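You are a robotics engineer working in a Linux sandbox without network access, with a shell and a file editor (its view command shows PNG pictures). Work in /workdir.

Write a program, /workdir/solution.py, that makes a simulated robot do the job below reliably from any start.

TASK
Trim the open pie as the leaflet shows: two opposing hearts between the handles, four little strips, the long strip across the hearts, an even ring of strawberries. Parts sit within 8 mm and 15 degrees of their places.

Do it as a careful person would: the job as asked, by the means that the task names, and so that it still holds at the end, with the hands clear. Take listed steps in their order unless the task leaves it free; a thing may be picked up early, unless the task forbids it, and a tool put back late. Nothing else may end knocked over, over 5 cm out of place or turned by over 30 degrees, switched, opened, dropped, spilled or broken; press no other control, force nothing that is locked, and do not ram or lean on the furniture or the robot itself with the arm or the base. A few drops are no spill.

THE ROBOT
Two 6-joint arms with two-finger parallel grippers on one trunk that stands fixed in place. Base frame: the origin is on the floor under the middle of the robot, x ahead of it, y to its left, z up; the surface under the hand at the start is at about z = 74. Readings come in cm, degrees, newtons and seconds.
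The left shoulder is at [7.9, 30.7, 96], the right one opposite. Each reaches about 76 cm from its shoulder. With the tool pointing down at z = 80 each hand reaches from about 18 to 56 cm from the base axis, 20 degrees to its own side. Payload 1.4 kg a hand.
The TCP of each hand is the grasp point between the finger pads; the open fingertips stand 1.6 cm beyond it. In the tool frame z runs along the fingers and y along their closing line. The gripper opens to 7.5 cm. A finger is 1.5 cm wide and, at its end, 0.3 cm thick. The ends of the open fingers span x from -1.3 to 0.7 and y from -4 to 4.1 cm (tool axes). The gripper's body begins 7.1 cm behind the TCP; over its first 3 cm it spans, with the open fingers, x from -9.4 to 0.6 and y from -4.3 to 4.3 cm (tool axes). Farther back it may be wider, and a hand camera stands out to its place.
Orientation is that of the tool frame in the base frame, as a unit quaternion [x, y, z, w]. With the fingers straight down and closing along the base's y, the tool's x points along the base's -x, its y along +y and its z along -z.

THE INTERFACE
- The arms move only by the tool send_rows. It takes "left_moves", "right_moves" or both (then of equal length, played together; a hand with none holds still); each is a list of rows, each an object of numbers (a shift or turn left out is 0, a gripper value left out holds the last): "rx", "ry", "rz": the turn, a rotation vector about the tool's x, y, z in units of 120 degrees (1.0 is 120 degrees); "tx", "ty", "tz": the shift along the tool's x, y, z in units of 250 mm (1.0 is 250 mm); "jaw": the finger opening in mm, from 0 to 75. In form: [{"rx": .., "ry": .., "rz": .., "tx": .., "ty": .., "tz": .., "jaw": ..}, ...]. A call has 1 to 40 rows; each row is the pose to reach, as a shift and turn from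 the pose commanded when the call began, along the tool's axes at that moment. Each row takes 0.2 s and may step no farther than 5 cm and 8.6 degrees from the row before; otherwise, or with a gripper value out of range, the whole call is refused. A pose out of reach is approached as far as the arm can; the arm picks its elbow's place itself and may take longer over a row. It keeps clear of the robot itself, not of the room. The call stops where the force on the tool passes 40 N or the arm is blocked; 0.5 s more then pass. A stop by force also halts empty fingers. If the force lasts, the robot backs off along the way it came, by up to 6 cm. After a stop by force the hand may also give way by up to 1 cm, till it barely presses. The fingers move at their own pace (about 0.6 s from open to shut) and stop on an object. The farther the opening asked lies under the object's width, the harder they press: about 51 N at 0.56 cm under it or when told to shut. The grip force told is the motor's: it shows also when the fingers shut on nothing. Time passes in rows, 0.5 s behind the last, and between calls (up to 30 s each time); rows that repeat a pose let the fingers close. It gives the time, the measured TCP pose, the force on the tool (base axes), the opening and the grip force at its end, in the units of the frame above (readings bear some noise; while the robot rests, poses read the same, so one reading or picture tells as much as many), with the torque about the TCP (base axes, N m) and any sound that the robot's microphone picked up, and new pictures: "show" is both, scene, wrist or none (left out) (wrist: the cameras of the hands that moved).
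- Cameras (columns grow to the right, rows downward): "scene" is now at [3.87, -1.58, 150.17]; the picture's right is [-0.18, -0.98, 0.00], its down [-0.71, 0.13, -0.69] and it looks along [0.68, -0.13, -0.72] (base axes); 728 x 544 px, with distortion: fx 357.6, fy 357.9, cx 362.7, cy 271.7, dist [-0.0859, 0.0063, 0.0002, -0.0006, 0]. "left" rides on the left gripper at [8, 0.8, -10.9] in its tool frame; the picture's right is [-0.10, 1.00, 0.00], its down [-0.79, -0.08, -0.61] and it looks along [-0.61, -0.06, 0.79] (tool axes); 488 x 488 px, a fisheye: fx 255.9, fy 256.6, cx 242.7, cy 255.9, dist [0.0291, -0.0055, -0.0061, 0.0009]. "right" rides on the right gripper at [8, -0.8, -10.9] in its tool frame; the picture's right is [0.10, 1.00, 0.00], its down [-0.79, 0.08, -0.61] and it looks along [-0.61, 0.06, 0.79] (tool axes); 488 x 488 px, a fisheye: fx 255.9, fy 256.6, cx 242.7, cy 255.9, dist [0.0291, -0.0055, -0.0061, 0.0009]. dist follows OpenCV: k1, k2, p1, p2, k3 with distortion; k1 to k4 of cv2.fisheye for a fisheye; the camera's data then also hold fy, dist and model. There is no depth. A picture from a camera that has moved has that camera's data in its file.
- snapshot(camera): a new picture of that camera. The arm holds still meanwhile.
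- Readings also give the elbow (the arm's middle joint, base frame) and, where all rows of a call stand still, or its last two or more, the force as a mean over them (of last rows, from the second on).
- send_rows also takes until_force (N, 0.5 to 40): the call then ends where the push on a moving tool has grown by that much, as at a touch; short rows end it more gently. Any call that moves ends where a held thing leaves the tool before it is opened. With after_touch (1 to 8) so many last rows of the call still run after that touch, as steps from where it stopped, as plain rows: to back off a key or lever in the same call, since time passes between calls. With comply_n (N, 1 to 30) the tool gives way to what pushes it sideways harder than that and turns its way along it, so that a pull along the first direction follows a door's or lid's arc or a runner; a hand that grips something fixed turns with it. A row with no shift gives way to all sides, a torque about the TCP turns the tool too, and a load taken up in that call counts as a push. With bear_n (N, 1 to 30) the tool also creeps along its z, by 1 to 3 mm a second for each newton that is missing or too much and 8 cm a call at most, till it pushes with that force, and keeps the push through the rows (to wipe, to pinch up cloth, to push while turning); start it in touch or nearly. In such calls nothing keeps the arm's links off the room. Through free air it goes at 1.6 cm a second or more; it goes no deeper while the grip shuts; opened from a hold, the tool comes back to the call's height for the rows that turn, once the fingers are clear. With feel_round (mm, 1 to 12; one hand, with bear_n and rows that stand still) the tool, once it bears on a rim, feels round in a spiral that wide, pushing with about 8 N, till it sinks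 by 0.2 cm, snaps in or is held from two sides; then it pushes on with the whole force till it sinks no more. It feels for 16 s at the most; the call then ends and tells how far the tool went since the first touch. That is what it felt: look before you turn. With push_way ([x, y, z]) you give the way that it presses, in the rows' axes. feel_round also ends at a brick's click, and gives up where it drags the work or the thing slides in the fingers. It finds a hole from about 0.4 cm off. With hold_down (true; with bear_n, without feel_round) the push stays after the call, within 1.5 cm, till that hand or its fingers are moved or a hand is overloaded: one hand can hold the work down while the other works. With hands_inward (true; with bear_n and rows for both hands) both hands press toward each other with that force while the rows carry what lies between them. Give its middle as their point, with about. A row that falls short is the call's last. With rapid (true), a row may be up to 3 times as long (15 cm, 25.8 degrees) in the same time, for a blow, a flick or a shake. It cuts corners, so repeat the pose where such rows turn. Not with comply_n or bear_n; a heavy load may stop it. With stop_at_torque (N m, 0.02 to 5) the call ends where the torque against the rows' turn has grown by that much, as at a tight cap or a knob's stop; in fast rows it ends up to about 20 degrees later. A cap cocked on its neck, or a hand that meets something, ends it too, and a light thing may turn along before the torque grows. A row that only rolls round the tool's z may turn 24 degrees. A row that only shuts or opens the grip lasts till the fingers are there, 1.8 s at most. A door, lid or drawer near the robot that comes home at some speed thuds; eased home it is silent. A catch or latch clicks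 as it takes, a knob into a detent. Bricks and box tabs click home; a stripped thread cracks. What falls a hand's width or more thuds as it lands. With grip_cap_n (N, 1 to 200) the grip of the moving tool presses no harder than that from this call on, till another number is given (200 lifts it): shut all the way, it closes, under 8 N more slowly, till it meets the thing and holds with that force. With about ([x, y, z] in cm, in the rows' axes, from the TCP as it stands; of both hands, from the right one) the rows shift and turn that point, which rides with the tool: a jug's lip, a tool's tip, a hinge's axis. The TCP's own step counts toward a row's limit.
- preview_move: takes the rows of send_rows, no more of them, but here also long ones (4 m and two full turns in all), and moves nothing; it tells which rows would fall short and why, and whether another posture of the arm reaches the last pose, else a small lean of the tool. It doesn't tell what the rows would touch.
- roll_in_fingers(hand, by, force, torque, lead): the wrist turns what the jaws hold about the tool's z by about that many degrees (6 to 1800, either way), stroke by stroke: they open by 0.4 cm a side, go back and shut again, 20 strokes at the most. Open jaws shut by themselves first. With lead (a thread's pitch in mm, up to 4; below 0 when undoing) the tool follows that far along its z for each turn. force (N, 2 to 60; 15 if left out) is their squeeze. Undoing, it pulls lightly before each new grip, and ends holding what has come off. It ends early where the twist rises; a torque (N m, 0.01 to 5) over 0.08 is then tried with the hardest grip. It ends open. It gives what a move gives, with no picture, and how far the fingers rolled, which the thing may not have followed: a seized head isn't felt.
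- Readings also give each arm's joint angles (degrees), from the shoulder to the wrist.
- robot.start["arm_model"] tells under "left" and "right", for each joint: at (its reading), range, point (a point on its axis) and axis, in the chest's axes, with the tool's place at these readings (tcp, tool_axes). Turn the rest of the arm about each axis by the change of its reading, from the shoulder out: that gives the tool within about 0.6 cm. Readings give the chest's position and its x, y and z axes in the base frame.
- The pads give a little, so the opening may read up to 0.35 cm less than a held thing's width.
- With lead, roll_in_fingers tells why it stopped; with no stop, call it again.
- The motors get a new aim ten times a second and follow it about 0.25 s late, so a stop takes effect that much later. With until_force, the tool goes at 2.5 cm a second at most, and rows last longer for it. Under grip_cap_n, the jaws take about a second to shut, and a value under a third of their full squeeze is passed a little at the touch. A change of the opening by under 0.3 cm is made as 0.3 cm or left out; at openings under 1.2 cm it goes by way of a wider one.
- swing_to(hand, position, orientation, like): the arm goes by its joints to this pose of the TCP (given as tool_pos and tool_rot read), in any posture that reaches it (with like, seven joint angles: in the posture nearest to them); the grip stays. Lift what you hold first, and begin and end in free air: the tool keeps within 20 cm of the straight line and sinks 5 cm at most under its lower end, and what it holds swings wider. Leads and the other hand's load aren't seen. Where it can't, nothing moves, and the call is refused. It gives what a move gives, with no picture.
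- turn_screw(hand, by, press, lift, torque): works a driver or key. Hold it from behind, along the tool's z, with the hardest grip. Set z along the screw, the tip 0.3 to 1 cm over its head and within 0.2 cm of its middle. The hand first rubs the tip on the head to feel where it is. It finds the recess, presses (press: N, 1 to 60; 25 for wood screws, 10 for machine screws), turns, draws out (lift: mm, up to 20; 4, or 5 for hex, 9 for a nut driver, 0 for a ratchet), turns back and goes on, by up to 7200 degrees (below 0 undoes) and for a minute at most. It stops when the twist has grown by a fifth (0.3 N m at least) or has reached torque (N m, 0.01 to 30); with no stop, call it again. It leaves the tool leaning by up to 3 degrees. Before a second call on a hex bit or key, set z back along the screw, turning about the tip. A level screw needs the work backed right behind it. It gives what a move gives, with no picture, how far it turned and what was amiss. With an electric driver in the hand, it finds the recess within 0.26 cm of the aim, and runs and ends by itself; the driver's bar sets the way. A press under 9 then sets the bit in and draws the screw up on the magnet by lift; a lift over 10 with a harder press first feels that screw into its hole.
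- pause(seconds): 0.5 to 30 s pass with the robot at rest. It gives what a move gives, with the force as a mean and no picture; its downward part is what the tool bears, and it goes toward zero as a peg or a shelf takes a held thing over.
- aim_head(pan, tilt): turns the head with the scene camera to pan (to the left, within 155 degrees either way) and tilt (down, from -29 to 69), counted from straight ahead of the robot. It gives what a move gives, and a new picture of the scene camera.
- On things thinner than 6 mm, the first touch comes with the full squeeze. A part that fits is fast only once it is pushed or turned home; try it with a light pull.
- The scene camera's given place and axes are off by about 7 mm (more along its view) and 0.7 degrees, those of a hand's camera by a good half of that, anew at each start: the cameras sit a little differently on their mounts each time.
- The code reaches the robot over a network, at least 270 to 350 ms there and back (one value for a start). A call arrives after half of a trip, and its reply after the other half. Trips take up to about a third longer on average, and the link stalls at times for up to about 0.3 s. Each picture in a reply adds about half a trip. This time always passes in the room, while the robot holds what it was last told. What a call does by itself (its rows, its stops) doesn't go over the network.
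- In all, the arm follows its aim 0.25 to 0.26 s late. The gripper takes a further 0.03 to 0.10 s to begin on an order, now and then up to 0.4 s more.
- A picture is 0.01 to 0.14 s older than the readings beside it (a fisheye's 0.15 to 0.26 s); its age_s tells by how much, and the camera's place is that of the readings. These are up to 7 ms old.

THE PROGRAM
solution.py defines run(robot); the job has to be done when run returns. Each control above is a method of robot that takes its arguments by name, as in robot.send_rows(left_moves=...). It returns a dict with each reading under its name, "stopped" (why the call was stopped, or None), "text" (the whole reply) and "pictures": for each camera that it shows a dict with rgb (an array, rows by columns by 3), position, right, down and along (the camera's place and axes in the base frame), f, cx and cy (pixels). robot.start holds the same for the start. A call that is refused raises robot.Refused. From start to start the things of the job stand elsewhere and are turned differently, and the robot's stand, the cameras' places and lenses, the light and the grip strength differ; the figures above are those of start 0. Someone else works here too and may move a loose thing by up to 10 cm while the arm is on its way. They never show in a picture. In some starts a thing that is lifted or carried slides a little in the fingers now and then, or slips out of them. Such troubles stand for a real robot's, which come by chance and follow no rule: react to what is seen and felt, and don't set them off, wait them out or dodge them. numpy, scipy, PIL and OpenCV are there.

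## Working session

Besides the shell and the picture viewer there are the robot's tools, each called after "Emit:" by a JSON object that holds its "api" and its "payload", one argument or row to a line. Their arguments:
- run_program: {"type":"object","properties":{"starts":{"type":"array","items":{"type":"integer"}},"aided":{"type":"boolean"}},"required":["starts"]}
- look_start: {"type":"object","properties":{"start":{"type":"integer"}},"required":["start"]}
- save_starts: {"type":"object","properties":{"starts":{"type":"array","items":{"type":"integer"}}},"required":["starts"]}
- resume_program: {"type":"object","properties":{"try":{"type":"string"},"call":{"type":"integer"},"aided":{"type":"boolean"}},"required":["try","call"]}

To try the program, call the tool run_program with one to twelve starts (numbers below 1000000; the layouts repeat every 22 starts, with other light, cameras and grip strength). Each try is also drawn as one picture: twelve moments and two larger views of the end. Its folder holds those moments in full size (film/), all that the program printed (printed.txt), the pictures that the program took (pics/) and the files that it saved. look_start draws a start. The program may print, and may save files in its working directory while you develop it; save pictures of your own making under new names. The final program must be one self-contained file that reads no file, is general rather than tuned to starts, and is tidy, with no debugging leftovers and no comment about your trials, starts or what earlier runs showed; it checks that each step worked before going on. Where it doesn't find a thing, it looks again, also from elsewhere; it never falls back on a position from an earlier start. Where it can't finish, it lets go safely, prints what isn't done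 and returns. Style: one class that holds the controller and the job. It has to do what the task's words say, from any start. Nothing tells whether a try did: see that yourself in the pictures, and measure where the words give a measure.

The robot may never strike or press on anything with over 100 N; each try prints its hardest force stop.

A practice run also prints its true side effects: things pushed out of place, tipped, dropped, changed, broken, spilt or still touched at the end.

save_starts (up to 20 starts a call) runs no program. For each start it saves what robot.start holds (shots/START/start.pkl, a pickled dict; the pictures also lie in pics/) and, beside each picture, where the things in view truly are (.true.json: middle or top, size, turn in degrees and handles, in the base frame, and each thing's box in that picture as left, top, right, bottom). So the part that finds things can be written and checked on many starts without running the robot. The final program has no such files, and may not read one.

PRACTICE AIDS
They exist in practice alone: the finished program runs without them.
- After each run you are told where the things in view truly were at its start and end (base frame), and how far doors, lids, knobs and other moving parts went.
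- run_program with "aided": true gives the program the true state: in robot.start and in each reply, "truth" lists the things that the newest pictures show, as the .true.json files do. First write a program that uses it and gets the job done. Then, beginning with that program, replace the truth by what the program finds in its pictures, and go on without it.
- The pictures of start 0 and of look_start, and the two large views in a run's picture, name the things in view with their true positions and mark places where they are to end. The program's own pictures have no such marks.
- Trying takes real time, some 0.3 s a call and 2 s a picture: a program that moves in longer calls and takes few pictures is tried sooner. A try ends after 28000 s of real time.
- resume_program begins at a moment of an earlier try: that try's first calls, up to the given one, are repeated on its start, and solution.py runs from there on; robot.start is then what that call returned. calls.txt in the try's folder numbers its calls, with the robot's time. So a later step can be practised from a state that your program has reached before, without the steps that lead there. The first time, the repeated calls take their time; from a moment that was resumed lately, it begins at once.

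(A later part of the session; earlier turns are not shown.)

```bash
cd /workdir && sed -n 1,420p src/p2_see.py
```

```text
class PieTrimmer:
    def __init__(self, robot):
        self.robot, self.reading = robot, robot.start
        self.state, self.spread = np.zeros(0), np.zeros((0, 0))
        self.head = self.allot(HEAD_SPREAD)
        self.arms = {hand: self.new_arm(hand) for hand in HANDS}
        self.pie = self.new_thing("pie")
        self.parts = [self.new_thing(kind) for kind, *_ in DESIGN]
        self.tint, self.looks, self.home = {}, 0, None
        self.ground = np.full(MAP_SHAPE, TABLE, np.float32)
        self.table, self.clutter = np.ones(MAP_SHAPE, bool), np.zeros(MAP_SHAPE, bool)
        self.reserved, self.red_board = np.zeros(MAP_SHAPE, bool), np.zeros(MAP_SHAPE, np.uint8)

    # ---- What is known: the filter's state ----

    def allot(self, spread):
        slots = np.arange(len(spread)) + len(self.state)
        self.state = np.r_[self.state, np.zeros(len(spread))]
        self.spread = np.pad(self.spread, (0, len(spread)))
        self.spread[slots, slots] = np.square(spread)
        return slots

    def new_arm(self, hand):
        q = self.joints(hand)
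        mount = inverse(shift(arm_base(hand)) @ forward(q)) @ self.told_pose(self.reading["pictures"][hand])
        arm = Record(slots=self.allot(ARM_SPREAD), mount=mount, last_look=q, lean=0.0, command=q, in_step=False,
                     lag=FRICTION_LAG.copy(), sag=np.zeros(6), parked=False, held=None)
        self.state[arm.slots[SLACK]] = BACKLASH
        return arm

    def new_thing(self, kind):
        return Record(kind=kind, slots=self.allot(np.zeros(6)), origin=None, hand=None, seen=-1, lost=True,
                      sought=False, place=None, setbacks=0, doubts=0, patience=0, unlikely=0.0)

    def joints(self, hand):
        angles, side = self.reading[hand + "_joint angles"], SIDE[hand]
        return np.array([-side * angles[0], angles[1], angles[3] - ELBOW_KINK, angles[4] + ELBOW_KINK,
                         -side * (angles[5] - 90), -side * angles[6]])

    def jaw(self, hand):
        return self.reading[hand + "_gripper_width"]

    def arm_errors(self, hand, state):
        """Where the arm's base truly is, and by how much its joints truly differ from their readings."""
        arm = self.arms[hand]
        errors = state[..., arm.slots]
        offset = errors[..., OFFSET] + errors[..., LOCAL]
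        offset[..., 0] -= errors[..., SLACK] * arm.lean
        return shift(arm_base(hand)) @ rigid(errors[..., STAND]), offset

    def tool_pose(self, hand, q=None, state=None):
        base, offset = self.arm_errors(hand, self.state if state is None else state)
        return base @ forward((self.joints(hand) if q is None else q) + offset)

    def joints_for(self, hand, pose):
        base, offset = self.arm_errors(hand, self.state)
        return backward(inverse(base) @ pose) - offset

    @staticmethod
    def told_pose(picture):
        pose = shift(picture["position"])
        left, _, right = np.linalg.svd(np.transpose([picture[axis] for axis in ("right", "down", "along")]))
        pose[:3, :3] = left @ right
        return pose

    def camera_pose(self, view, state=None):
        state = self.state if state is None else state
        if view.camera == "scene":
            return self.told_pose(view.lens) @ rigid(state[..., self.head])
        arm = self.arms[view.camera]
        return self.tool_pose(view.camera, state=state) @ arm.mount @ rigid(state[..., arm.slots[MOUNT]])

    def local_pose(self, thing, state=None):
        """A thing's pose in the room, or in the hand that holds it."""
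        if thing.kind == "fingers":
            return thing.origin
        error = rigid((self.state if state is None else state)[..., thing.slots])
        pose = error @ thing.origin
        pose[..., :3, 3] = error[..., :3, 3] + thing.origin[:3, 3]
        return pose

    def pose(self, thing, state=None):
        pose = self.local_pose(thing, state)
        return self.tool_pose(thing.hand, state=state) @ pose if thing.hand else pose

    def position(self, thing):
        return self.pose(thing)[:3, 3]

    def corners(self, thing):
        return apply(self.pose(thing), SHAPES[thing.kind])

    def suppose(self, thing, pose, spread, hand=None):
        """Forget where the thing was, and take it to be about here."""
        thing.origin, thing.hand = pose, hand
        self.state[thing.slots] = self.spread[thing.slots] = self.spread[:, thing.slots] = 0
        self.spread[thing.slots, thing.slots] = np.square(spread)

    def suppose_resting(self, thing, spot, yaw, lying=False, spread=(1.5, 30.0)):
        floor, doubt = self.floor_under(thing, spot)
        pose = resting_pose(thing.kind, spot, floor, yaw, LYING_TILT * lying)
        rock = 0.02 if thing is self.pie else 0.3 + 10 * doubt
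        spin = 0.0 if thing.kind == "berry" and not lying else spread[1]
        self.suppose(thing, pose, [spread[0], spread[0], doubt, rock, rock, spin])

    def floor_under(self, thing, spot):
        """The height of what a thing at this spot rests on, and how sure that is."""
        if thing is self.pie:
            return TABLE, 0.02
        if self.on_pie(spot):
            under = [other for other in self.resting() if other is not thing and other.kind == "heart"
                     and thing.kind == "long strip" and length(self.position(other)[:2] - spot[:2]) < 5]
            return FILLING + PASTRY_THICKNESS * bool(under), 0.08
        around = self.ground[cells(spot[:2] + circle(1.5, 8))]
        if np.ptp(around) == 0:
            return float(around[0]), 0.04
        return (TABLE + BOARD) / 2, 0.4

    def on_pie(self, spot, radius=12.0):
        return self.pie.origin is not None and length(spot[:2] - self.position(self.pie)[:2]) < radius

    def is_on_hearts(self, thing):
        return thing.kind == "long strip" and not thing.hand and thing.origin[Z, 3] > FILLING + PASTRY_THICKNESS

    def resting(self):
        return [part for part in self.parts if part.origin is not None and not part.hand]

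    def is_lying(self, thing):
        return thing.kind == "berry" and self.pose(thing)[Z, Z] < 0.8

    def yaw(self, thing, pose=None):
        pose = self.pose(thing) if pose is None else pose
        return bearing(pose[:3, Z] if thing.kind == "berry" and pose[Z, Z] < 0.8 else pose[:3, X])

    # ---- Seeing ----

    def make_view(self, camera, picture):
        """Turn a picture into colour fields, and mark what the hand itself hides."""
        view = Record(camera=camera, lens=picture)
        image = cv2.GaussianBlur(np.asarray(picture["rgb"], np.float32), (0, 0), 0.8)
        view.hidden = np.ones(image.shape[:2], np.uint8)
        view.hidden[4:-4, 4:-4] = 0
        if camera != "scene":
            rows, columns = np.indices(view.hidden.shape)
            view.hidden[np.hypot(columns - picture["cx"], rows - picture["cy"]) > 1.08 * picture["f"]] = 1
        if camera not in self.tint:
            pixels = self.pixels(view, np.c_[(*combinations(np.arange(28, 76), np.arange(-70, 40)),
                                              np.full(48 * 110, TABLE))])
            colours = sample(image, pixels)[:, 0]
            grey = colours[(colours.min(1) > 50) & (np.ptp(colours, axis=1) < 0.22 * colours.max(1))]
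            self.tint[camera] = np.median(grey / grey.mean(1, keepdims=True), 0) if len(grey) else np.ones(3)
        view.image = image / self.tint[camera].astype(np.float32)
        red, green, blue = np.moveaxis(view.image, -1, 0)
        redness = (red - green) / (red + green + 8)
        cream = np.clip(((green - blue) / (green + blue + 30) - 0.2 * np.maximum(redness, 0)) / 0.085, 0, 1)
        depth = np.maximum((red - blue) / (red + blue + 8), 0.45)
        ripe = 1.15 * np.log(np.maximum(red - green, 17) + 10) + 2.35 * depth - 4.85
        view.fields = {
            "red": np.clip(redness / 0.45, 0, 1),
            "ripe": cv2.morphologyEx(ripe, cv2.MORPH_CLOSE, disc(2)),  # tells a berry from the filling
            "filling": np.clip((redness - 0.12) / 0.4, 0, 1),
            "cream": cream,
            "pale": np.clip((0.38 - redness) / 0.3, 0, 1),
            "blue": np.clip((blue - red) / (blue + red + 20) / 0.065, 0, 1),
            "dark": -np.log(red + 12) / 0.7,
        }
        return view

    def pixels(self, view, points):
        return project(view.lens, apply(inverse(self.camera_pose(view)), points))

    def hide_hand(self, view):
        jaw, tool = self.jaw(view.camera), self.tool_pose(view.camera)
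        for solid in (*fingers(FINGER_END, jaw), *fingers(FINGER_ROOT, jaw), PALM, MOTOR):
            fill_hull(view.hidden, self.pixels(view, apply(tool, solid)), 1, rim=3)

    def silhouettes(self, view, things, rim):
        mask = np.zeros_like(view.hidden)
        into_camera = inverse(self.camera_pose(view))
        for thing in things:
            points = apply(into_camera @ self.pose(thing), SHAPES[thing.kind])
            if unit(points.mean(0))[Z] > 0.1:
                fill_hull(mask, project(view.lens, points), 1, rim)
        return mask

    def crust_mask(self, view):
        mask, pie = self.silhouettes(view, [self.pie], 1), self.pose(self.pie)
        filling = filling_outline((inverse(pie) @ self.camera_pose(view))[:3, 3])[0] * [0.97, 0.97, 1]
        fill_hull(mask, self.pixels(view, apply(pie, filling)), 0)
        return mask

    def edges_of(self, view, thing, eye):
        """The outlines of a thing that can be followed: points, normals, colour fields and model error."""
        if thing.kind == "pie":
            return [(*filling_outline(eye), ["filling"], 0.08), (*handles_outline(eye), ["blue"], 0.06)]
        if thing.kind == "fingers":
            pairs = [outline(finger, eye, 70) for finger in fingers(FINGER_END, self.jaw(view.camera))]
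            return [(points[points[:, Z] > -0.5], normals[points[:, Z] > -0.5], ["dark"], 0.03)
                    for points, normals in pairs]
        shape = self.arms[thing.hand].held.shape if thing.hand else SHAPES[thing.kind]
        points, normals = outline(shape, eye, 70 if self.is_on_hearts(thing) else 40)
        real = (thing.kind != "heart") | (abs(points[:, X]) > 0.9) | (points[:, Y] < 0)
        if thing.kind == "berry":
            return [(points, normals, *((["ripe"], 0.12) if self.is_on_pie(thing) else (["red", "ripe"], 0.035)))]
        return [(points[real], normals[real], ["pale", "cream"], 0.035)]

    def fit(self, view, thing):
        """Pull a thing's outline onto the edges in a view. Gives the filter's update and how well it fits."""
        camera_slots = self.head if view.camera == "scene" else self.arms[view.camera].slots
        slots = thing.slots if thing.hand and thing.kind != "fingers" else np.r_[camera_slots, thing.slots]
        prior = self.spread[np.ix_(slots, slots)]
        nudges = np.zeros((len(slots) + 1, len(self.state)))
        nudges[np.arange(len(slots)) + 1, slots] = 1e-3
        others = [other for other in self.parts if other is not thing and not other.lost]
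        covered = self.silhouettes(view, others, 2) | view.hidden
        if thing.kind in PINCHES and not self.pie.lost:
            covered |= self.crust_mask(view)
        behind_pie = covered | self.silhouettes(view, [self.pie] * (thing is not self.pie and not self.pie.lost), 2)
        change, reach, focal = np.zeros(len(slots)), None, view.lens["f"]
        result = Record(shown=0.0, misfit=1.0, surprise=0.0, gain=None)
        for rounds_left in range(12, 0, -1):
            states = self.state + nudges
            states[:, slots] += change
            poses = self.pose(thing, states)
            relative = inverse(self.camera_pose(view, states)) @ poses
            if unit(relative[0, :3, 3])[Z] < 0.2:
                return result
            found, total, shown = [], 0, 0
            for points, normals, fields, error in self.edges_of(view, thing, inverse(relative[0])[:3, 3]):
                if not len(points):
                    continue
                seen_at = apply(relative, points)
                normals = normals @ relative[0, :3, :3].T
                pixels = project(view.lens, seen_at[0])
                across = unit(project(view.lens, seen_at[0] + 0.01 * normals) - pixels)
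                scale = focal / length(seen_at[0])
                slope = 1e3 * np.einsum("nkj,kj->kn", seen_at[1:] - seen_at[0], normals) * scale[:, None]
                if reach is None:
                    reach = np.clip(2 + 2.5 * np.sqrt(np.sum(slope @ prior * slope, 1).mean()), 4, 70)
                offset, good = find_edges([view.fields[name] for name in fields], pixels, across, reach)
                low = apply(poses[0], points)[:, Z] < FILLING - 0.5
                free = [np.where(low, sample(behind_pie, at, 1)[:, 0], sample(covered, at, 1)[:, 0]) == 0
                        for at in (pixels, pixels + offset[:, None] * across)]
                total, shown = total + len(points), shown + free[0].sum()
                miss = np.sum(rays(view.lens, pixels + offset[:, None] * across) * normals, 1) * focal
                found.append(np.c_[miss, np.hypot(0.3, error * scale), slope][good & free[0] & free[1]])
            found = np.vstack(found)
            result.shown = shown / total / (BESIDE_HEARTS if self.is_on_hearts(thing) else 1.0)
            if len(found) < 8:
                return Record(shown=result.shown, misfit=1.0, surprise=0.0, gain=None)
            miss, noise, slope = found[:, 0], found[:, 1], found[:, 2:]
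            weight = 1 / (1 + (miss / np.maximum(reach / 2, 2 * noise)) ** 2) ** 2 / noise ** 2
            weight *= min(1.0, (30 if thing is self.pie else 12) / shown)
            weights = np.diag(weight) - np.outer(weight, weight) / (weight.sum() + 4.0)
            information = slope.T @ weights @ slope
            solver = np.linalg.inv(np.eye(len(slots)) + information @ prior)
            gain = solver @ slope.T @ weights @ (miss + slope @ change)
            step, change = slope @ (prior @ gain - change), prior @ gain
            if reach <= 3 and (abs(step).max() < 0.3 or rounds_left == 1):
                break
            reach = max(3.0, min(0.65 * reach, 3.0 * 1.6 ** (rounds_left - 3)))
        miss = miss - step
        miss -= np.clip(np.median(miss), -1, 1)
        result.misfit = (np.minimum((miss / (3 * noise)) ** 2, 1).sum() + shown - len(miss)) / shown
        result.surprise, result.slots = gain @ prior @ gain, slots
        result.gain, result.shrink = gain, solver @ information
        return result

    def accept(self, thing, fit):
        link = self.spread[:, fit.slots]
        self.state += link @ fit.gain
        self.spread -= link @ fit.shrink @ link.T
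        self.spread = (self.spread + self.spread.T) / 2
        thing.seen, thing.lost, thing.sought, thing.doubts = self.looks, False, False, 0

    def try_guess(self, view, thing, guess):
        self.suppose_resting(thing, *guess, spread=(2.0, 12.0) if thing is self.pie else (0.6, 25.0))
        return self.fit(view, thing)

    def best_guess(self, view, thing, spot, stances=None):
        """The resting pose (spot, yaw, lying) near a spot in which a thing fits a view best, and its misfit."""
        if thing.kind == "berry":
            in_ring = self.on_pie(spot) and any(length(self.goals(index)[0, :2, 3] - spot[:2]) < 0.9 for index in RING)
            guesses = [(spot, yaw, lying) for lying in stances or (False, True)[:2 - in_ring]
                       for yaw in range(0, 360, 45 if lying else 360)]
        else:
            count = {"heart": 10, "little strip": 5, "long strip": 12, "pie": 12}[thing.kind]
            guesses = [(spot, yaw, False) for yaw in np.arange(count) * SYMMETRY[thing.kind] / count]
        before, scores = (self.state.copy(), self.spread.copy(), thing.origin), []
        for guess in guesses:
            fit = self.try_guess(view, thing, guess)
            scores.append(fit.misfit + 0.04 * guess[2] + (fit.shown < 0.45))
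        self.state, self.spread, thing.origin = before
        return Record(guess=guesses[np.argmin(scores)], misfit=min(scores))

    def adopt(self, view, thing, guess):
        before = None if thing.origin is None else self.pose(thing)
        thing.unlikely *= before is not None and self.is_lying(thing) == guess[2]
        fit = self.try_guess(view, thing, guess)
        if fit.gain is not None:
            self.accept(thing, fit)
        if thing is self.pie and before is not None:
            self.take_along(before)

    def take_along(self, before):
        """The pie has moved from this pose, and with it all that lies on it: the parts now share its error."""
        after = min(alike("pie", self.pose(self.pie)), key=lambda pose: -pose[:3, X] @ before[:3, X])
        self.pie.origin = self.pie.origin @ inverse(self.pose(self.pie)) @ after
        for part in self.resting():
            if length(self.position(part)[:2] - before[:2, 3]) < 12.0:
                self.suppose(part, after @ inverse(before) @ self.pose(part), RIDING)
                lever, link = np.radians(self.position(part) - after[:3, 3]), np.eye(6)
                link[:3, 3:] = np.cross(np.eye(3), lever).T
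                self.spread[part.slots] += link @ self.spread[self.pie.slots]
                self.spread[:, part.slots] += self.spread[:, self.pie.slots] @ link.T

    def follow(self, view, thing):
        """Check a thing at the place where it is believed to be.

        A part on the pie is doubted only where the pie itself fits, and is given one more chance.
        More are given to one that was given up too soon before.
        """
        fit, riding = self.fit(view, thing), thing is not self.pie and self.is_on_pie(thing)
        good = fit.shown > 0.3 and fit.misfit < 0.45 and fit.surprise < 25
        if riding and self.pie.seen < self.looks and not good:
            return
        eye = self.camera_pose(view)[:3, 3]
        distance = length(self.position(thing) - eye)
        near = distance < 36 and (eye[Z] - FILLING > 0.42 * distance or not self.is_on_pie(thing))
        settled = riding and not thing.lost
        clear = near or view.camera == "scene" and not (settled and thing.kind == "berry")
        gone = clear and fit.shown > 0.6 and (fit.misfit > 0.6 or fit.surprise > 25)
        thing.doubts += gone
        if near and riding and thing.kind == "berry" and fit.shown > 0.6:
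            guess = self.other_stance(view, thing)
            if guess:
                return self.adopt(view, thing, guess)
        vague = not good or thing.kind == "berry" and fit.misfit > 0.12
        if near and thing is not self.pie and fit.shown > 0.6 and (thing.doubts > 1 if settled else vague):
            best = self.best_guess(view, thing, self.position(thing))
            if best.misfit < (0.6 * fit.misfit if good else 0.3) and not self.is_taken(thing, best.guess[0]):
                return self.adopt(view, thing, best.guess)
        if good:
            thing.patience += 2 * (thing.lost and thing.doubts > 0 and not self.is_on_pie(thing))
            self.accept(thing, fit)
        elif gone and thing.doubts > settled + thing.patience:
            thing.lost = True

    def other_stance(self, view, berry):
        """A berry shows poorly against the filling, so it takes several views to tell that it has fallen over,
        or that it stands after all. Once they do, this gives its pose."""
        lying, spot = self.is_lying(berry), self.position(berry)
        same, other = (self.best_guess(view, berry, spot, [stance]) for stance in (lying, not lying))
        berry.unlikely = max(berry.unlikely + np.log((same.misfit + 0.02) / (other.misfit + 0.02)) - 0.1, 0.0)
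        return other.guess if berry.unlikely > 2.0 and other.misfit < 0.35 else None

    def follow_held(self, view, hand):
        """See how the thing sits in the fingers; it may have slid."""
        held = self.arms[hand].held
        for spread, misfit in ((SEATED, 0.25), (SLID, 0.3)):
            self.suppose(held.thing, held.seat, spread, hand)
            fit = self.fit(view, held.thing)
            if fit.misfit < misfit and fit.surprise < 12:
                self.accept(held.thing, fit)
                held.seat = self.local_pose(held.thing) if spread is SLID else held.seat
                return
        self.suppose(held.thing, held.seat, SEATED, hand)

    def is_taken(self, thing, spot):
        return any(other is not thing and other.kind == thing.kind and not other.lost
                   and length(self.position(other)[:2] - spot[:2]) < 1.5 for other in self.resting())

    def candidates(self, view, kind):
        """Spots where a patch of the kind's colour and size shows that no known thing accounts for."""
        known = [thing for thing in self.parts if not thing.lost and kind != "pie"]
        mask = view.fields["red" if kind in ("berry", "pie") else "cream"] > 0.55
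        if kind == "berry" and not self.pie.lost:
            filling = mask & (self.silhouettes(view, [self.pie], 2) > 0)
            fallen = any(part.lost and part.origin is not None and part.kind == kind for part in self.parts)
            level = np.median(view.fields["ripe"][filling]) + 0.6 if fallen and filling.any() else np.inf
            mask &= ~filling | (view.fields["ripe"] > level)
        mask &= (view.hidden == 0) & (self.silhouettes(view, known, 2) == 0)
        mask = cv2.morphologyEx(mask.astype(np.uint8), cv2.MORPH_OPEN, disc(1))
        mask = cv2.morphologyEx(mask, cv2.MORPH_CLOSE, disc(1))
        count, labels, stats, middles = cv2.connectedComponentsWithStats(mask)
        least, most = {"heart": (7, 26), "little strip": (2, 9), "long strip": (6, 22),
                       "berry": (2.5, 24), "pie": (100, 480)}[kind]
        camera, spots = self.camera_pose(view), []
        for label in np.flatnonzero(stats[1:, cv2.CC_STAT_AREA] > 15) + 1:
            pixels = middles[label][None]
            if kind == "berry":
                depth = ndimage.gaussian_filter(ndimage.distance_transform_edt(labels == label), 1.0)
                tops = (depth == ndimage.maximum_filter(depth, 5)) & (depth > 0.7 * depth.max())
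                pixels = np.argwhere(tops)[:4, ::-1]
            for ray in rays(view.lens, pixels) @ camera[:3, :3].T:
                if ray[Z] > -0.2:
                    continue
                upper, lower = (camera[:3, 3] + ray * (height - camera[Z, 3]) / ray[Z]
                                for height in (FILLING + 0.4, BOARD + (0.9 if kind == "berry" else 0.4)))
                spot = upper if kind == "pie" or self.on_pie(upper) else lower
                area = stats[label, cv2.CC_STAT_AREA] * (length(spot - camera[:3, 3]) / view.lens["f"]) ** 2
                by_table = self.table[cells(spot[:2] + circle(8.0))].any()
                in_clutter = self.clutter[cells(spot[:2] + circle(1.5))].all()
                on_crust = kind in PINCHES and self.on_pie(spot) and not self.on_pie(spot, 10.0)
                if least < area < most and by_table and not (in_clutter or on_crust) and min(self.reaches(spot)) < 81:
                    spots.append(spot)
        return spots

    def discover(self, view, kind):
        """Give the lost things of a kind the unexplained patches that fit best."""
        lost = [thing for thing in (self.pie, *self.parts) if thing.kind == kind and thing.lost and not thing.hand]
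        spots = self.candidates(view, kind) if lost else []
        if self.pie.seen < self.looks:
            spots = [spot for spot in spots if kind == "pie" or not self.on_pie(spot)]
        elif lost and kind == "long strip":
            spots.append(self.position(self.pie))  # across the hearts it makes no patch of its own
        for find in sorted((self.best_guess(view, lost[0], spot) for spot in spots), key=lambda find: find.misfit):
            spot = find.guess[0]
            lost.sort(key=lambda thing: 15 if thing.origin is None else length(self.position(thing) - spot))
```

```bash
cd /workdir && sed -n 420,490p src/p2_see.py; cat src/p3_move.py
```

```text
            lost.sort(key=lambda thing: 15 if thing.origin is None else length(self.position(thing) - spot))
            if lost and find.misfit < 0.35 and not self.is_taken(lost[0], spot):
                self.adopt(view, lost.pop(0), find.guess)

    def study(self, view):
        """Bring everything that is known up to date with a view."""
        self.looks += 1
        if view.camera != "scene":
            arm, q = self.arms[view.camera], self.joints(view.camera)
            kept, slots = 0.93 * np.exp(-length(q - arm.last_look) / 50), arm.slots[LOCAL]
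            arm.last_look = q
            self.state[slots] *= kept
            self.spread[slots] *= kept
            self.spread[:, slots] *= kept
            self.spread[slots, slots] += (1 - kept ** 2) * LOCAL_SPREAD ** 2
            if not arm.held:
                tips = Record(kind="fingers", slots=np.zeros(0, int), origin=np.eye(4), hand=view.camera)
                fit = self.fit(view, tips)
                if fit.misfit < 0.4:
                    self.accept(tips, fit)
            self.hide_hand(view)
            if arm.held:
                self.follow_held(view, view.camera)
        # The crust's crimps repeat, and the handles that settle the pie's turn show best from the head.
        if self.pie.origin is not None and not (self.pie.lost and view.camera == "scene"):
            self.follow(view, self.pie)
        if view.camera == "scene" or self.pie.sought:
            self.discover(view, "pie")
        middle = self.camera_pose(view)[:3, 3]
        for thing in sorted(self.resting(), key=lambda part: length(self.position(part) - middle)):
            self.follow(view, thing)
        for kind in ("long strip", "heart", "little strip", "berry"):
            self.discover(view, kind)

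    def map_table(self, view):
        """Map the table's top, the two boards on it, and whatever else stands there."""
        rows, columns = np.indices(MAP_SHAPE).reshape(2, -1)
        points = np.c_[np.c_[rows, columns] * CELL + MAP_CORNER, np.full(len(rows), BOARD)]
        pixels = self.pixels(view, points).reshape(MAP_SHAPE + (2,))
        image = np.log(cv2.GaussianBlur(view.image, (0, 0), 1.2) + 10)
        rough = np.hypot(cv2.Sobel(image, -1, 1, 0), cv2.Sobel(image, -1, 0, 1)).max(2) / 8
        plain = (rough < 0.022) & (np.ptp(image, axis=2) < 0.17) & (view.hidden == 0)
        plain, colours = sample(plain.astype(np.uint8), pixels), sample(image, pixels)
        bare, reds = patches_of(plain, 1.5), patches_of(sample(view.fields["red"], pixels) > 0.6, 3.0)
        if not bare or not reds:
            raise Trouble("the table with the pie was not found")
        colours, (rows, columns) = colours - colours[bare[0]].mean(0), np.nonzero(bare[0])
        accounted = np.any([patch for patch in bare if np.median(colours[patch, 1]) > -0.45
                            and rows.mean() <= np.nonzero(patch)[0].mean()
                            and columns.min() - 10 / CELL < np.nonzero(patch)[1].mean() < columns.max() + 10 / CELL],
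                           0).astype(np.uint8)
        table = np.zeros_like(accounted)
        fill_hull(table, np.argwhere(accounted)[:, ::-1], 1)
        fill_hull(accounted, np.argwhere(reds[0])[:, ::-1], 1, rim=int(6 / CELL))
        self.table, self.ground[:], self.red_board[:] = table > 0, TABLE, 0
        for field in (image.min(2) / 0.2, view.fields["red"] / 0.4):
            corners = find_board(sample(field, pixels))
            fill_hull(self.ground, corners, BOARD)
            fill_hull(accounted, corners, 1, rim=int(3 / CELL))
        fill_hull(self.red_board, corners, 1)
        like_table = (colours[..., 1] > -0.3) & (colours[..., 1] < 0.15) & (np.ptp(colours, axis=2) < 0.09)
        gaps = opened((plain > 0) & like_table, 1.0)
        self.clutter = opened(self.table & ~gaps & (accounted == 0), 5.5)

    def unclutter(self, parts):
        """Where a part stands, nothing else does: what is mapped right around it is its own image, or shadow."""
        clutter = self.clutter.astype(np.uint8)
        for part in parts:
            if not part.lost:
                draw(clutter, self.position(part)[:2] + circle(4.0), 0)
        self.clutter = opened(clutter, 5.5)

    # ---- Moving ----

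    def call(self, control, **arguments):
        """Use one of the robot's controls, and keep its readings."""
        before = {hand: self.joints(hand)[0] for hand in HANDS}
        self.reading = getattr(self.robot, control)(**arguments)
        for hand, arm in self.arms.items():
            arm.lean = np.clip(arm.lean + (self.joints(hand)[0] - before[hand]) / BACKLASH, -1, 1)

    def swing(self, hand, q):
        """Go by the robot's own means. After that it is known which pose the next rows count from."""
        pose = shift(arm_base(hand)) @ forward(q)
        self.call("swing_to", hand=hand, position=pose[:3, 3].tolist(),
                  orientation=Rotation.from_matrix(pose[:3, :3]).as_quat().tolist())
        self.arms[hand].command, self.arms[hand].in_step = q, not self.reading["stopped"]

    def with_lead(self, hand, path, push):
        """What to ask of the joints so that they follow a path in spite of their friction and of a push
        that the tool is to exert. Also gives the way in which each joint moves last, if it clearly does."""
        arm, steps = self.arms[hand], np.diff(path, axis=0)
        ways = np.sign(steps) * (abs(steps) > 0.002) * (np.ptp(path, axis=0) > 0.08)
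        ways[0] = ways[1]
        levers = (forward(path[-1] + np.eye(6))[:, :3, 3] - forward(path[-1])[:3, 3]) * np.degrees(0.01)
        middle = arm.sag + levers @ push / STIFFNESS
        lead, last, asked = arm.command - path[0], np.zeros(6), []
        for q, way in zip(path[1:], ways):
            last = np.where(way == 0, last, way)
            wanted = np.where(last == 0, np.clip(lead, middle - arm.lag, middle + arm.lag), middle + last * arm.lag)
            lead = lead + np.clip(wanted - lead, -0.75, 0.75)
            asked.append(q + lead)
        return np.array(asked), last * (last * (path[-1] - path[len(path) // 2]) > 0.1)

    def send(self, paths, jaw=None, look=False, pace=1.0, pushes=None):
        """Lead the arms along paths of joint readings, easing in and out."""
        paths = {hand: np.vstack([self.joints(hand), path]) for hand, path in paths.items()}
        steps = np.array([unrigid(inverse(forward(path[:-1])) @ forward(path[1:])) for path in paths.values()])
        turns = np.array([abs(np.diff(path, axis=0)).max(1) for path in paths.values()])
        effort = np.max([length(steps[..., :3]) / 2.8, length(steps[..., 3:]) / 5.8, turns / 8.0], (0, 1)) / pace
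        run = np.r_[0, np.cumsum(effort + 1e-6)]
        legs = int(run[-1] / 20) + 1
        count = int(run[-1] / legs) + 3
        speed = np.r_[0, 0, np.minimum(np.minimum(np.arange(count), np.arange(count)[::-1]) + 1, 3), 0]
        for leg in range(legs):
            pictured = look and leg == legs - 1
            at = (leg + np.cumsum(np.r_[speed, [0] * pictured]) / speed.sum()) * run[-1] / legs
            moves, asked, ways = {}, {}, {}
            for hand, path in paths.items():
                part = np.transpose([np.interp(at, run, joint) for joint in path.T])
                asked[hand], ways[hand] = self.with_lead(hand, part, pushes[hand] if pushes else np.zeros(3))
                rows = unrigid(inverse(forward(self.arms[hand].command)) @ forward(asked[hand])) / ROW_UNITS
                grip = {} if jaw is None else {"jaw": 10.0 * jaw}
                moves[hand + "_moves"] = [dict(zip(ROW_KEYS, row.tolist()), **grip) for row in rows]
            self.call("send_rows", **moves, show="wrist" if pictured else "none")
            for hand in paths:
                self.note_arrival(hand, asked[hand][-1], ways[hand] * (pushes is None))
            if self.mishap():
                raise Trouble(self.mishap())
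        for hand in paths if look else ():
            self.study(self.make_view(hand, self.reading["pictures"][hand]))

    def mishap(self):
        return self.reading["stopped"] or "out of reach" in self.reading["text"] and "a pose was out of reach"

    def note_arrival(self, hand, asked, way):
        """Keep track of the commanded pose, and learn how far the joints trail it."""
        arm, q = self.arms[hand], self.joints(hand)
        arm.command, arm.parked = asked, False
        if self.mishap():
            arm.command, arm.in_step = q + arm.sag, False
        elif q[2] > 20:
            error = np.clip(asked - q - arm.sag - way * arm.lag, -0.4, 0.4) * (way != 0)
            arm.sag += 0.2 * error
            arm.lag = np.clip(arm.lag + 0.1 * error * way, 0.5 * FRICTION_LAG, 2.5 * FRICTION_LAG)

    def set_jaw(self, hand, opening):
        self.call("send_rows", **{hand + "_moves": [{"jaw": 10.0 * min(opening, 7.5)}] * 2}, show="none")
        self.note_arrival(hand, self.arms[hand].command, np.zeros(6))

    def feels_grip(self, hand, least):
        """Whether the fingers press with this force. Where one reading leaves a doubt, up to three are taken."""
        forces = [self.reading[hand + "_grip_force"]]
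        while len(forces) < 3 and abs(np.mean(forces) - least) < 0.3:
            self.call("pause", seconds=0.5)
            forces.append(self.reading[hand + "_grip_force"])
        return np.mean(forces) > least

    def pinch(self, hand, hold):
        """Take hold of soft food: one shortest step from just beside it, and from a little nearer if that is loose.

        Fingers that are held back from the opening asked press on, so less is asked than the step that they make.
        If they press hard before that step, the thing does not lie between them as it should.
        """
        squeezes = 0.12 + 0.07 * np.arange(4) if hold.width > NARROW else 0.065 + 0.025 * np.arange(8)
        for attempt, squeeze in enumerate(squeezes):
            if attempt:
                self.set_jaw(hand, hold.jaw)
            self.set_jaw(hand, hold.width - squeeze + JAW_STEP)
            if self.reading[hand + "_grip_force"] > 3.0:
                break
            start = self.jaw(hand)
            rounded_up = start - NARROW > 0.6 * JAW_STEP
            self.set_jaw(hand, max(start - 0.72 * JAW_STEP, NARROW) if rounded_up else start - JAW_STEP + 0.03)
            self.call("pause", seconds=0.5)
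            if self.feels_grip(hand, 0.85):
                return True
        return False

    def line(self, hand, pose):
        """The joints' path for a straight move to a pose."""
        start, parts = self.tool_pose(hand), np.linspace(0, 1, 9)[1:, None]
        path = self.joints_for(hand, start @ rigid(parts * unrigid(inverse(start) @ pose)))
        swivel = path[-1, 0] - self.joints(hand)[0]
        path[:, 0] += parts[:, 0] * BACKLASH * (np.sign(swivel) - self.arms[hand].lean) * (abs(swivel) > 0.08)
        return np.clip(path, JOINT_LOW - 2, JOINT_HIGH + 2)

    def reach(self, hand, pose, **options):
        self.send({hand: self.line(hand, pose)}, pace=0.5, **options)

    def settle(self, hand, pose):
        """Go straight to a pose, and make up for what the joints fall short by."""
        for within in (0.18, 0.2, 0.25, 0.3):
            self.reach(hand, pose)
            miss = self.tool_pose(hand)[:3, 3] - pose[:3, 3]
            if length(miss) < within:
                break
        if length(miss / [0.6, 0.6, 1.0]) > 1:
            raise Trouble("the hand fell short of its aim")

    def come_down(self, hand, target, above):
        """Stop just short of a pose until the hand's camera confirms the aim, then go down to it."""
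        for _ in range(3):
            self.reach(hand, backed(target(), above), look=True)
            if length(self.tool_pose(hand)[:2, 3] - backed(target(), above)[:2, 3]) < 0.4:
                break
        self.settle(hand, target())

    def hover(self, hand, pose, **options):
        self.travel(hand, self.joints_for(hand, backed(pose, HOVER)), look=True, **options)

    def rise(self, hand, **options):
        self.reach(hand, backed(self.tool_pose(hand), HOVER), **options)

    def travel(self, hand, q, **options):
        """Go to other joint readings, in an arc that is high enough to clear what lies between."""
        arm = self.arms[hand]
        if not arm.in_step:
            with contextlib.suppress(self.robot.Refused):
                self.swing(hand, self.joints(hand))
        points = np.vstack(hand_points(max(self.jaw(hand), options.get("jaw", 0.0))))
        if arm.held:
            points = np.vstack([points, apply(arm.held.seat, SHAPES[arm.held.thing.kind])])
        heights, parts = self.heights()[-1], np.linspace(0, 1, 25)[1:, None]
        straight = self.joints(hand) + parts * (np.clip(q, JOINT_LOW, JOINT_HIGH) - self.joints(hand))
        arc = np.minimum(1.5 * np.sin(np.pi * parts), 1) * [0, -1, 0, 0, 0, 0]

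        def risk(lift):
            room = clearance(apply(self.tool_pose(hand, straight + lift * arc), points), heights)
            return np.sum(np.maximum(2.0 - room, 0) ** 2) + 0.3 * lift

        self.send({hand: straight + min((0, 2, 4, 7, 10, 14, 19, 25), key=risk) * arc}, **options)

    def park(self, hands=HANDS):
        for hand in hands:
            arm, q = self.arms[hand], PARKED * [SIDE[hand], 1, 1, 1, 1, 1]
            if self.looks == 0:
                self.swing(hand, q)
            elif not arm.parked:
                self.travel(hand, q)
            arm.parked = True

    def make_way_for(self, hand):
        self.park(other for other in HANDS if other != hand)

    # ---- Looking about ----

    def survey(self, pan, tilt):
        self.park()
        self.call("aim_head", pan=pan, tilt=tilt)
        self.spread[self.head, self.head] += (0.15 * HEAD_SPREAD) ** 2
        view = self.make_view("scene", self.reading["pictures"]["scene"])
        self.study(view)
        return view

    def look_at(self, hand, spot, twist=0.0):
        """Take a close picture of a spot from a safe height."""
        aside, tilt, distance = combinations([0, -20, 20, -45, 45], np.arange(-20, 55, 7), [10, 13, 16, 20, 25, 32, 40])
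        heading = bearing(spot - arm_base(hand)) + twist + aside
        tools = shift(spot) @ hand_turn(heading, tilt) @ shift(np.c_[0 * tilt - 1.5, 0 * tilt, -distance])
        costs = self.awkwardness(hand, tools) + distance / 8 + abs(aside) / 40
        costs[clearance(apply(tools, np.vstack(hand_points(4.0))), np.maximum(self.heights()[-1], CRUST)) < 4] = np.inf
        if np.isfinite(costs.min()):
            self.make_way_for(hand)
            self.attempt(self.travel, hand, self.joints_for(hand, tools[np.argmin(costs)]), jaw=5.0, look=True)

    @staticmethod
    def reaches(spots):
        """How far out each arm has to reach for these spots."""
        return [length((spots - arm_base(hand))[..., :2]) for hand in HANDS]

    def nearer_hand(self, spot):
        return HANDS[np.argmin(self.reaches(spot))]

    def look_closely(self, things, twists=(0.0, 40.0)):
        for thing in [thing for thing in things if thing.origin is not None][:3]:
            for twist in twists:
                self.look_at(self.nearer_hand(self.position(thing)), self.position(thing), twist)

    def missing(self):
        return [thing for thing in (self.pie, *self.parts) if thing.lost]

    def search(self):
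        """Seek the lost things: where they were last, then from the head, then all over the table."""
        self.look_closely(self.missing(), twists=[0.0])
        for aim in HEAD_AIMS:
            if self.missing():
                self.survey(*aim)
        for thing in self.missing():
            thing.sought = True
        self.look_closely(self.missing(), twists=[45.0, -45.0])
        for y, x in zip(*combinations(np.arange(-70.0, 45.0, 22.0), [40.0, 62.0])):
            spot = np.array([x, y, BOARD])
            if self.missing() and self.table[cells(spot)]:
                self.look_at(self.nearer_hand(spot), spot)

    def keep_track(self):
        """Whatever has gone missing may now be in the way, so it is sought at once."""
        if not all(thing.sought for thing in self.missing()):
            self.search()

    def get_bearings(self, pan, tilt):
        """Map the table, and let each hand's camera see the things from several sides to learn its errors."""
        self.park()
        self.call("aim_head", pan=pan, tilt=tilt)
        view = self.make_view("scene", self.reading["pictures"]["scene"])
        self.map_table(view)
        self.study(view)
        if self.pie.lost:
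            self.search()
        if self.pie.lost:
            raise Trouble("the pie was not found")
        for hand in HANDS:
            spots = [self.position(self.pie) + [0, 0, FILLING - TABLE]]
            others = [self.position(part) for part in self.resting() if self.nearer_hand(self.position(part)) == hand]
            for twist in (0.0, 45.0, -45.0, 0.0, 30.0):
                self.look_at(hand, spots[-1], twist)
                spots.append(max(others + spots[:1], key=lambda spot: length(spot - np.array(spots)).min()))
        self.map_table(self.survey(pan, tilt))
```

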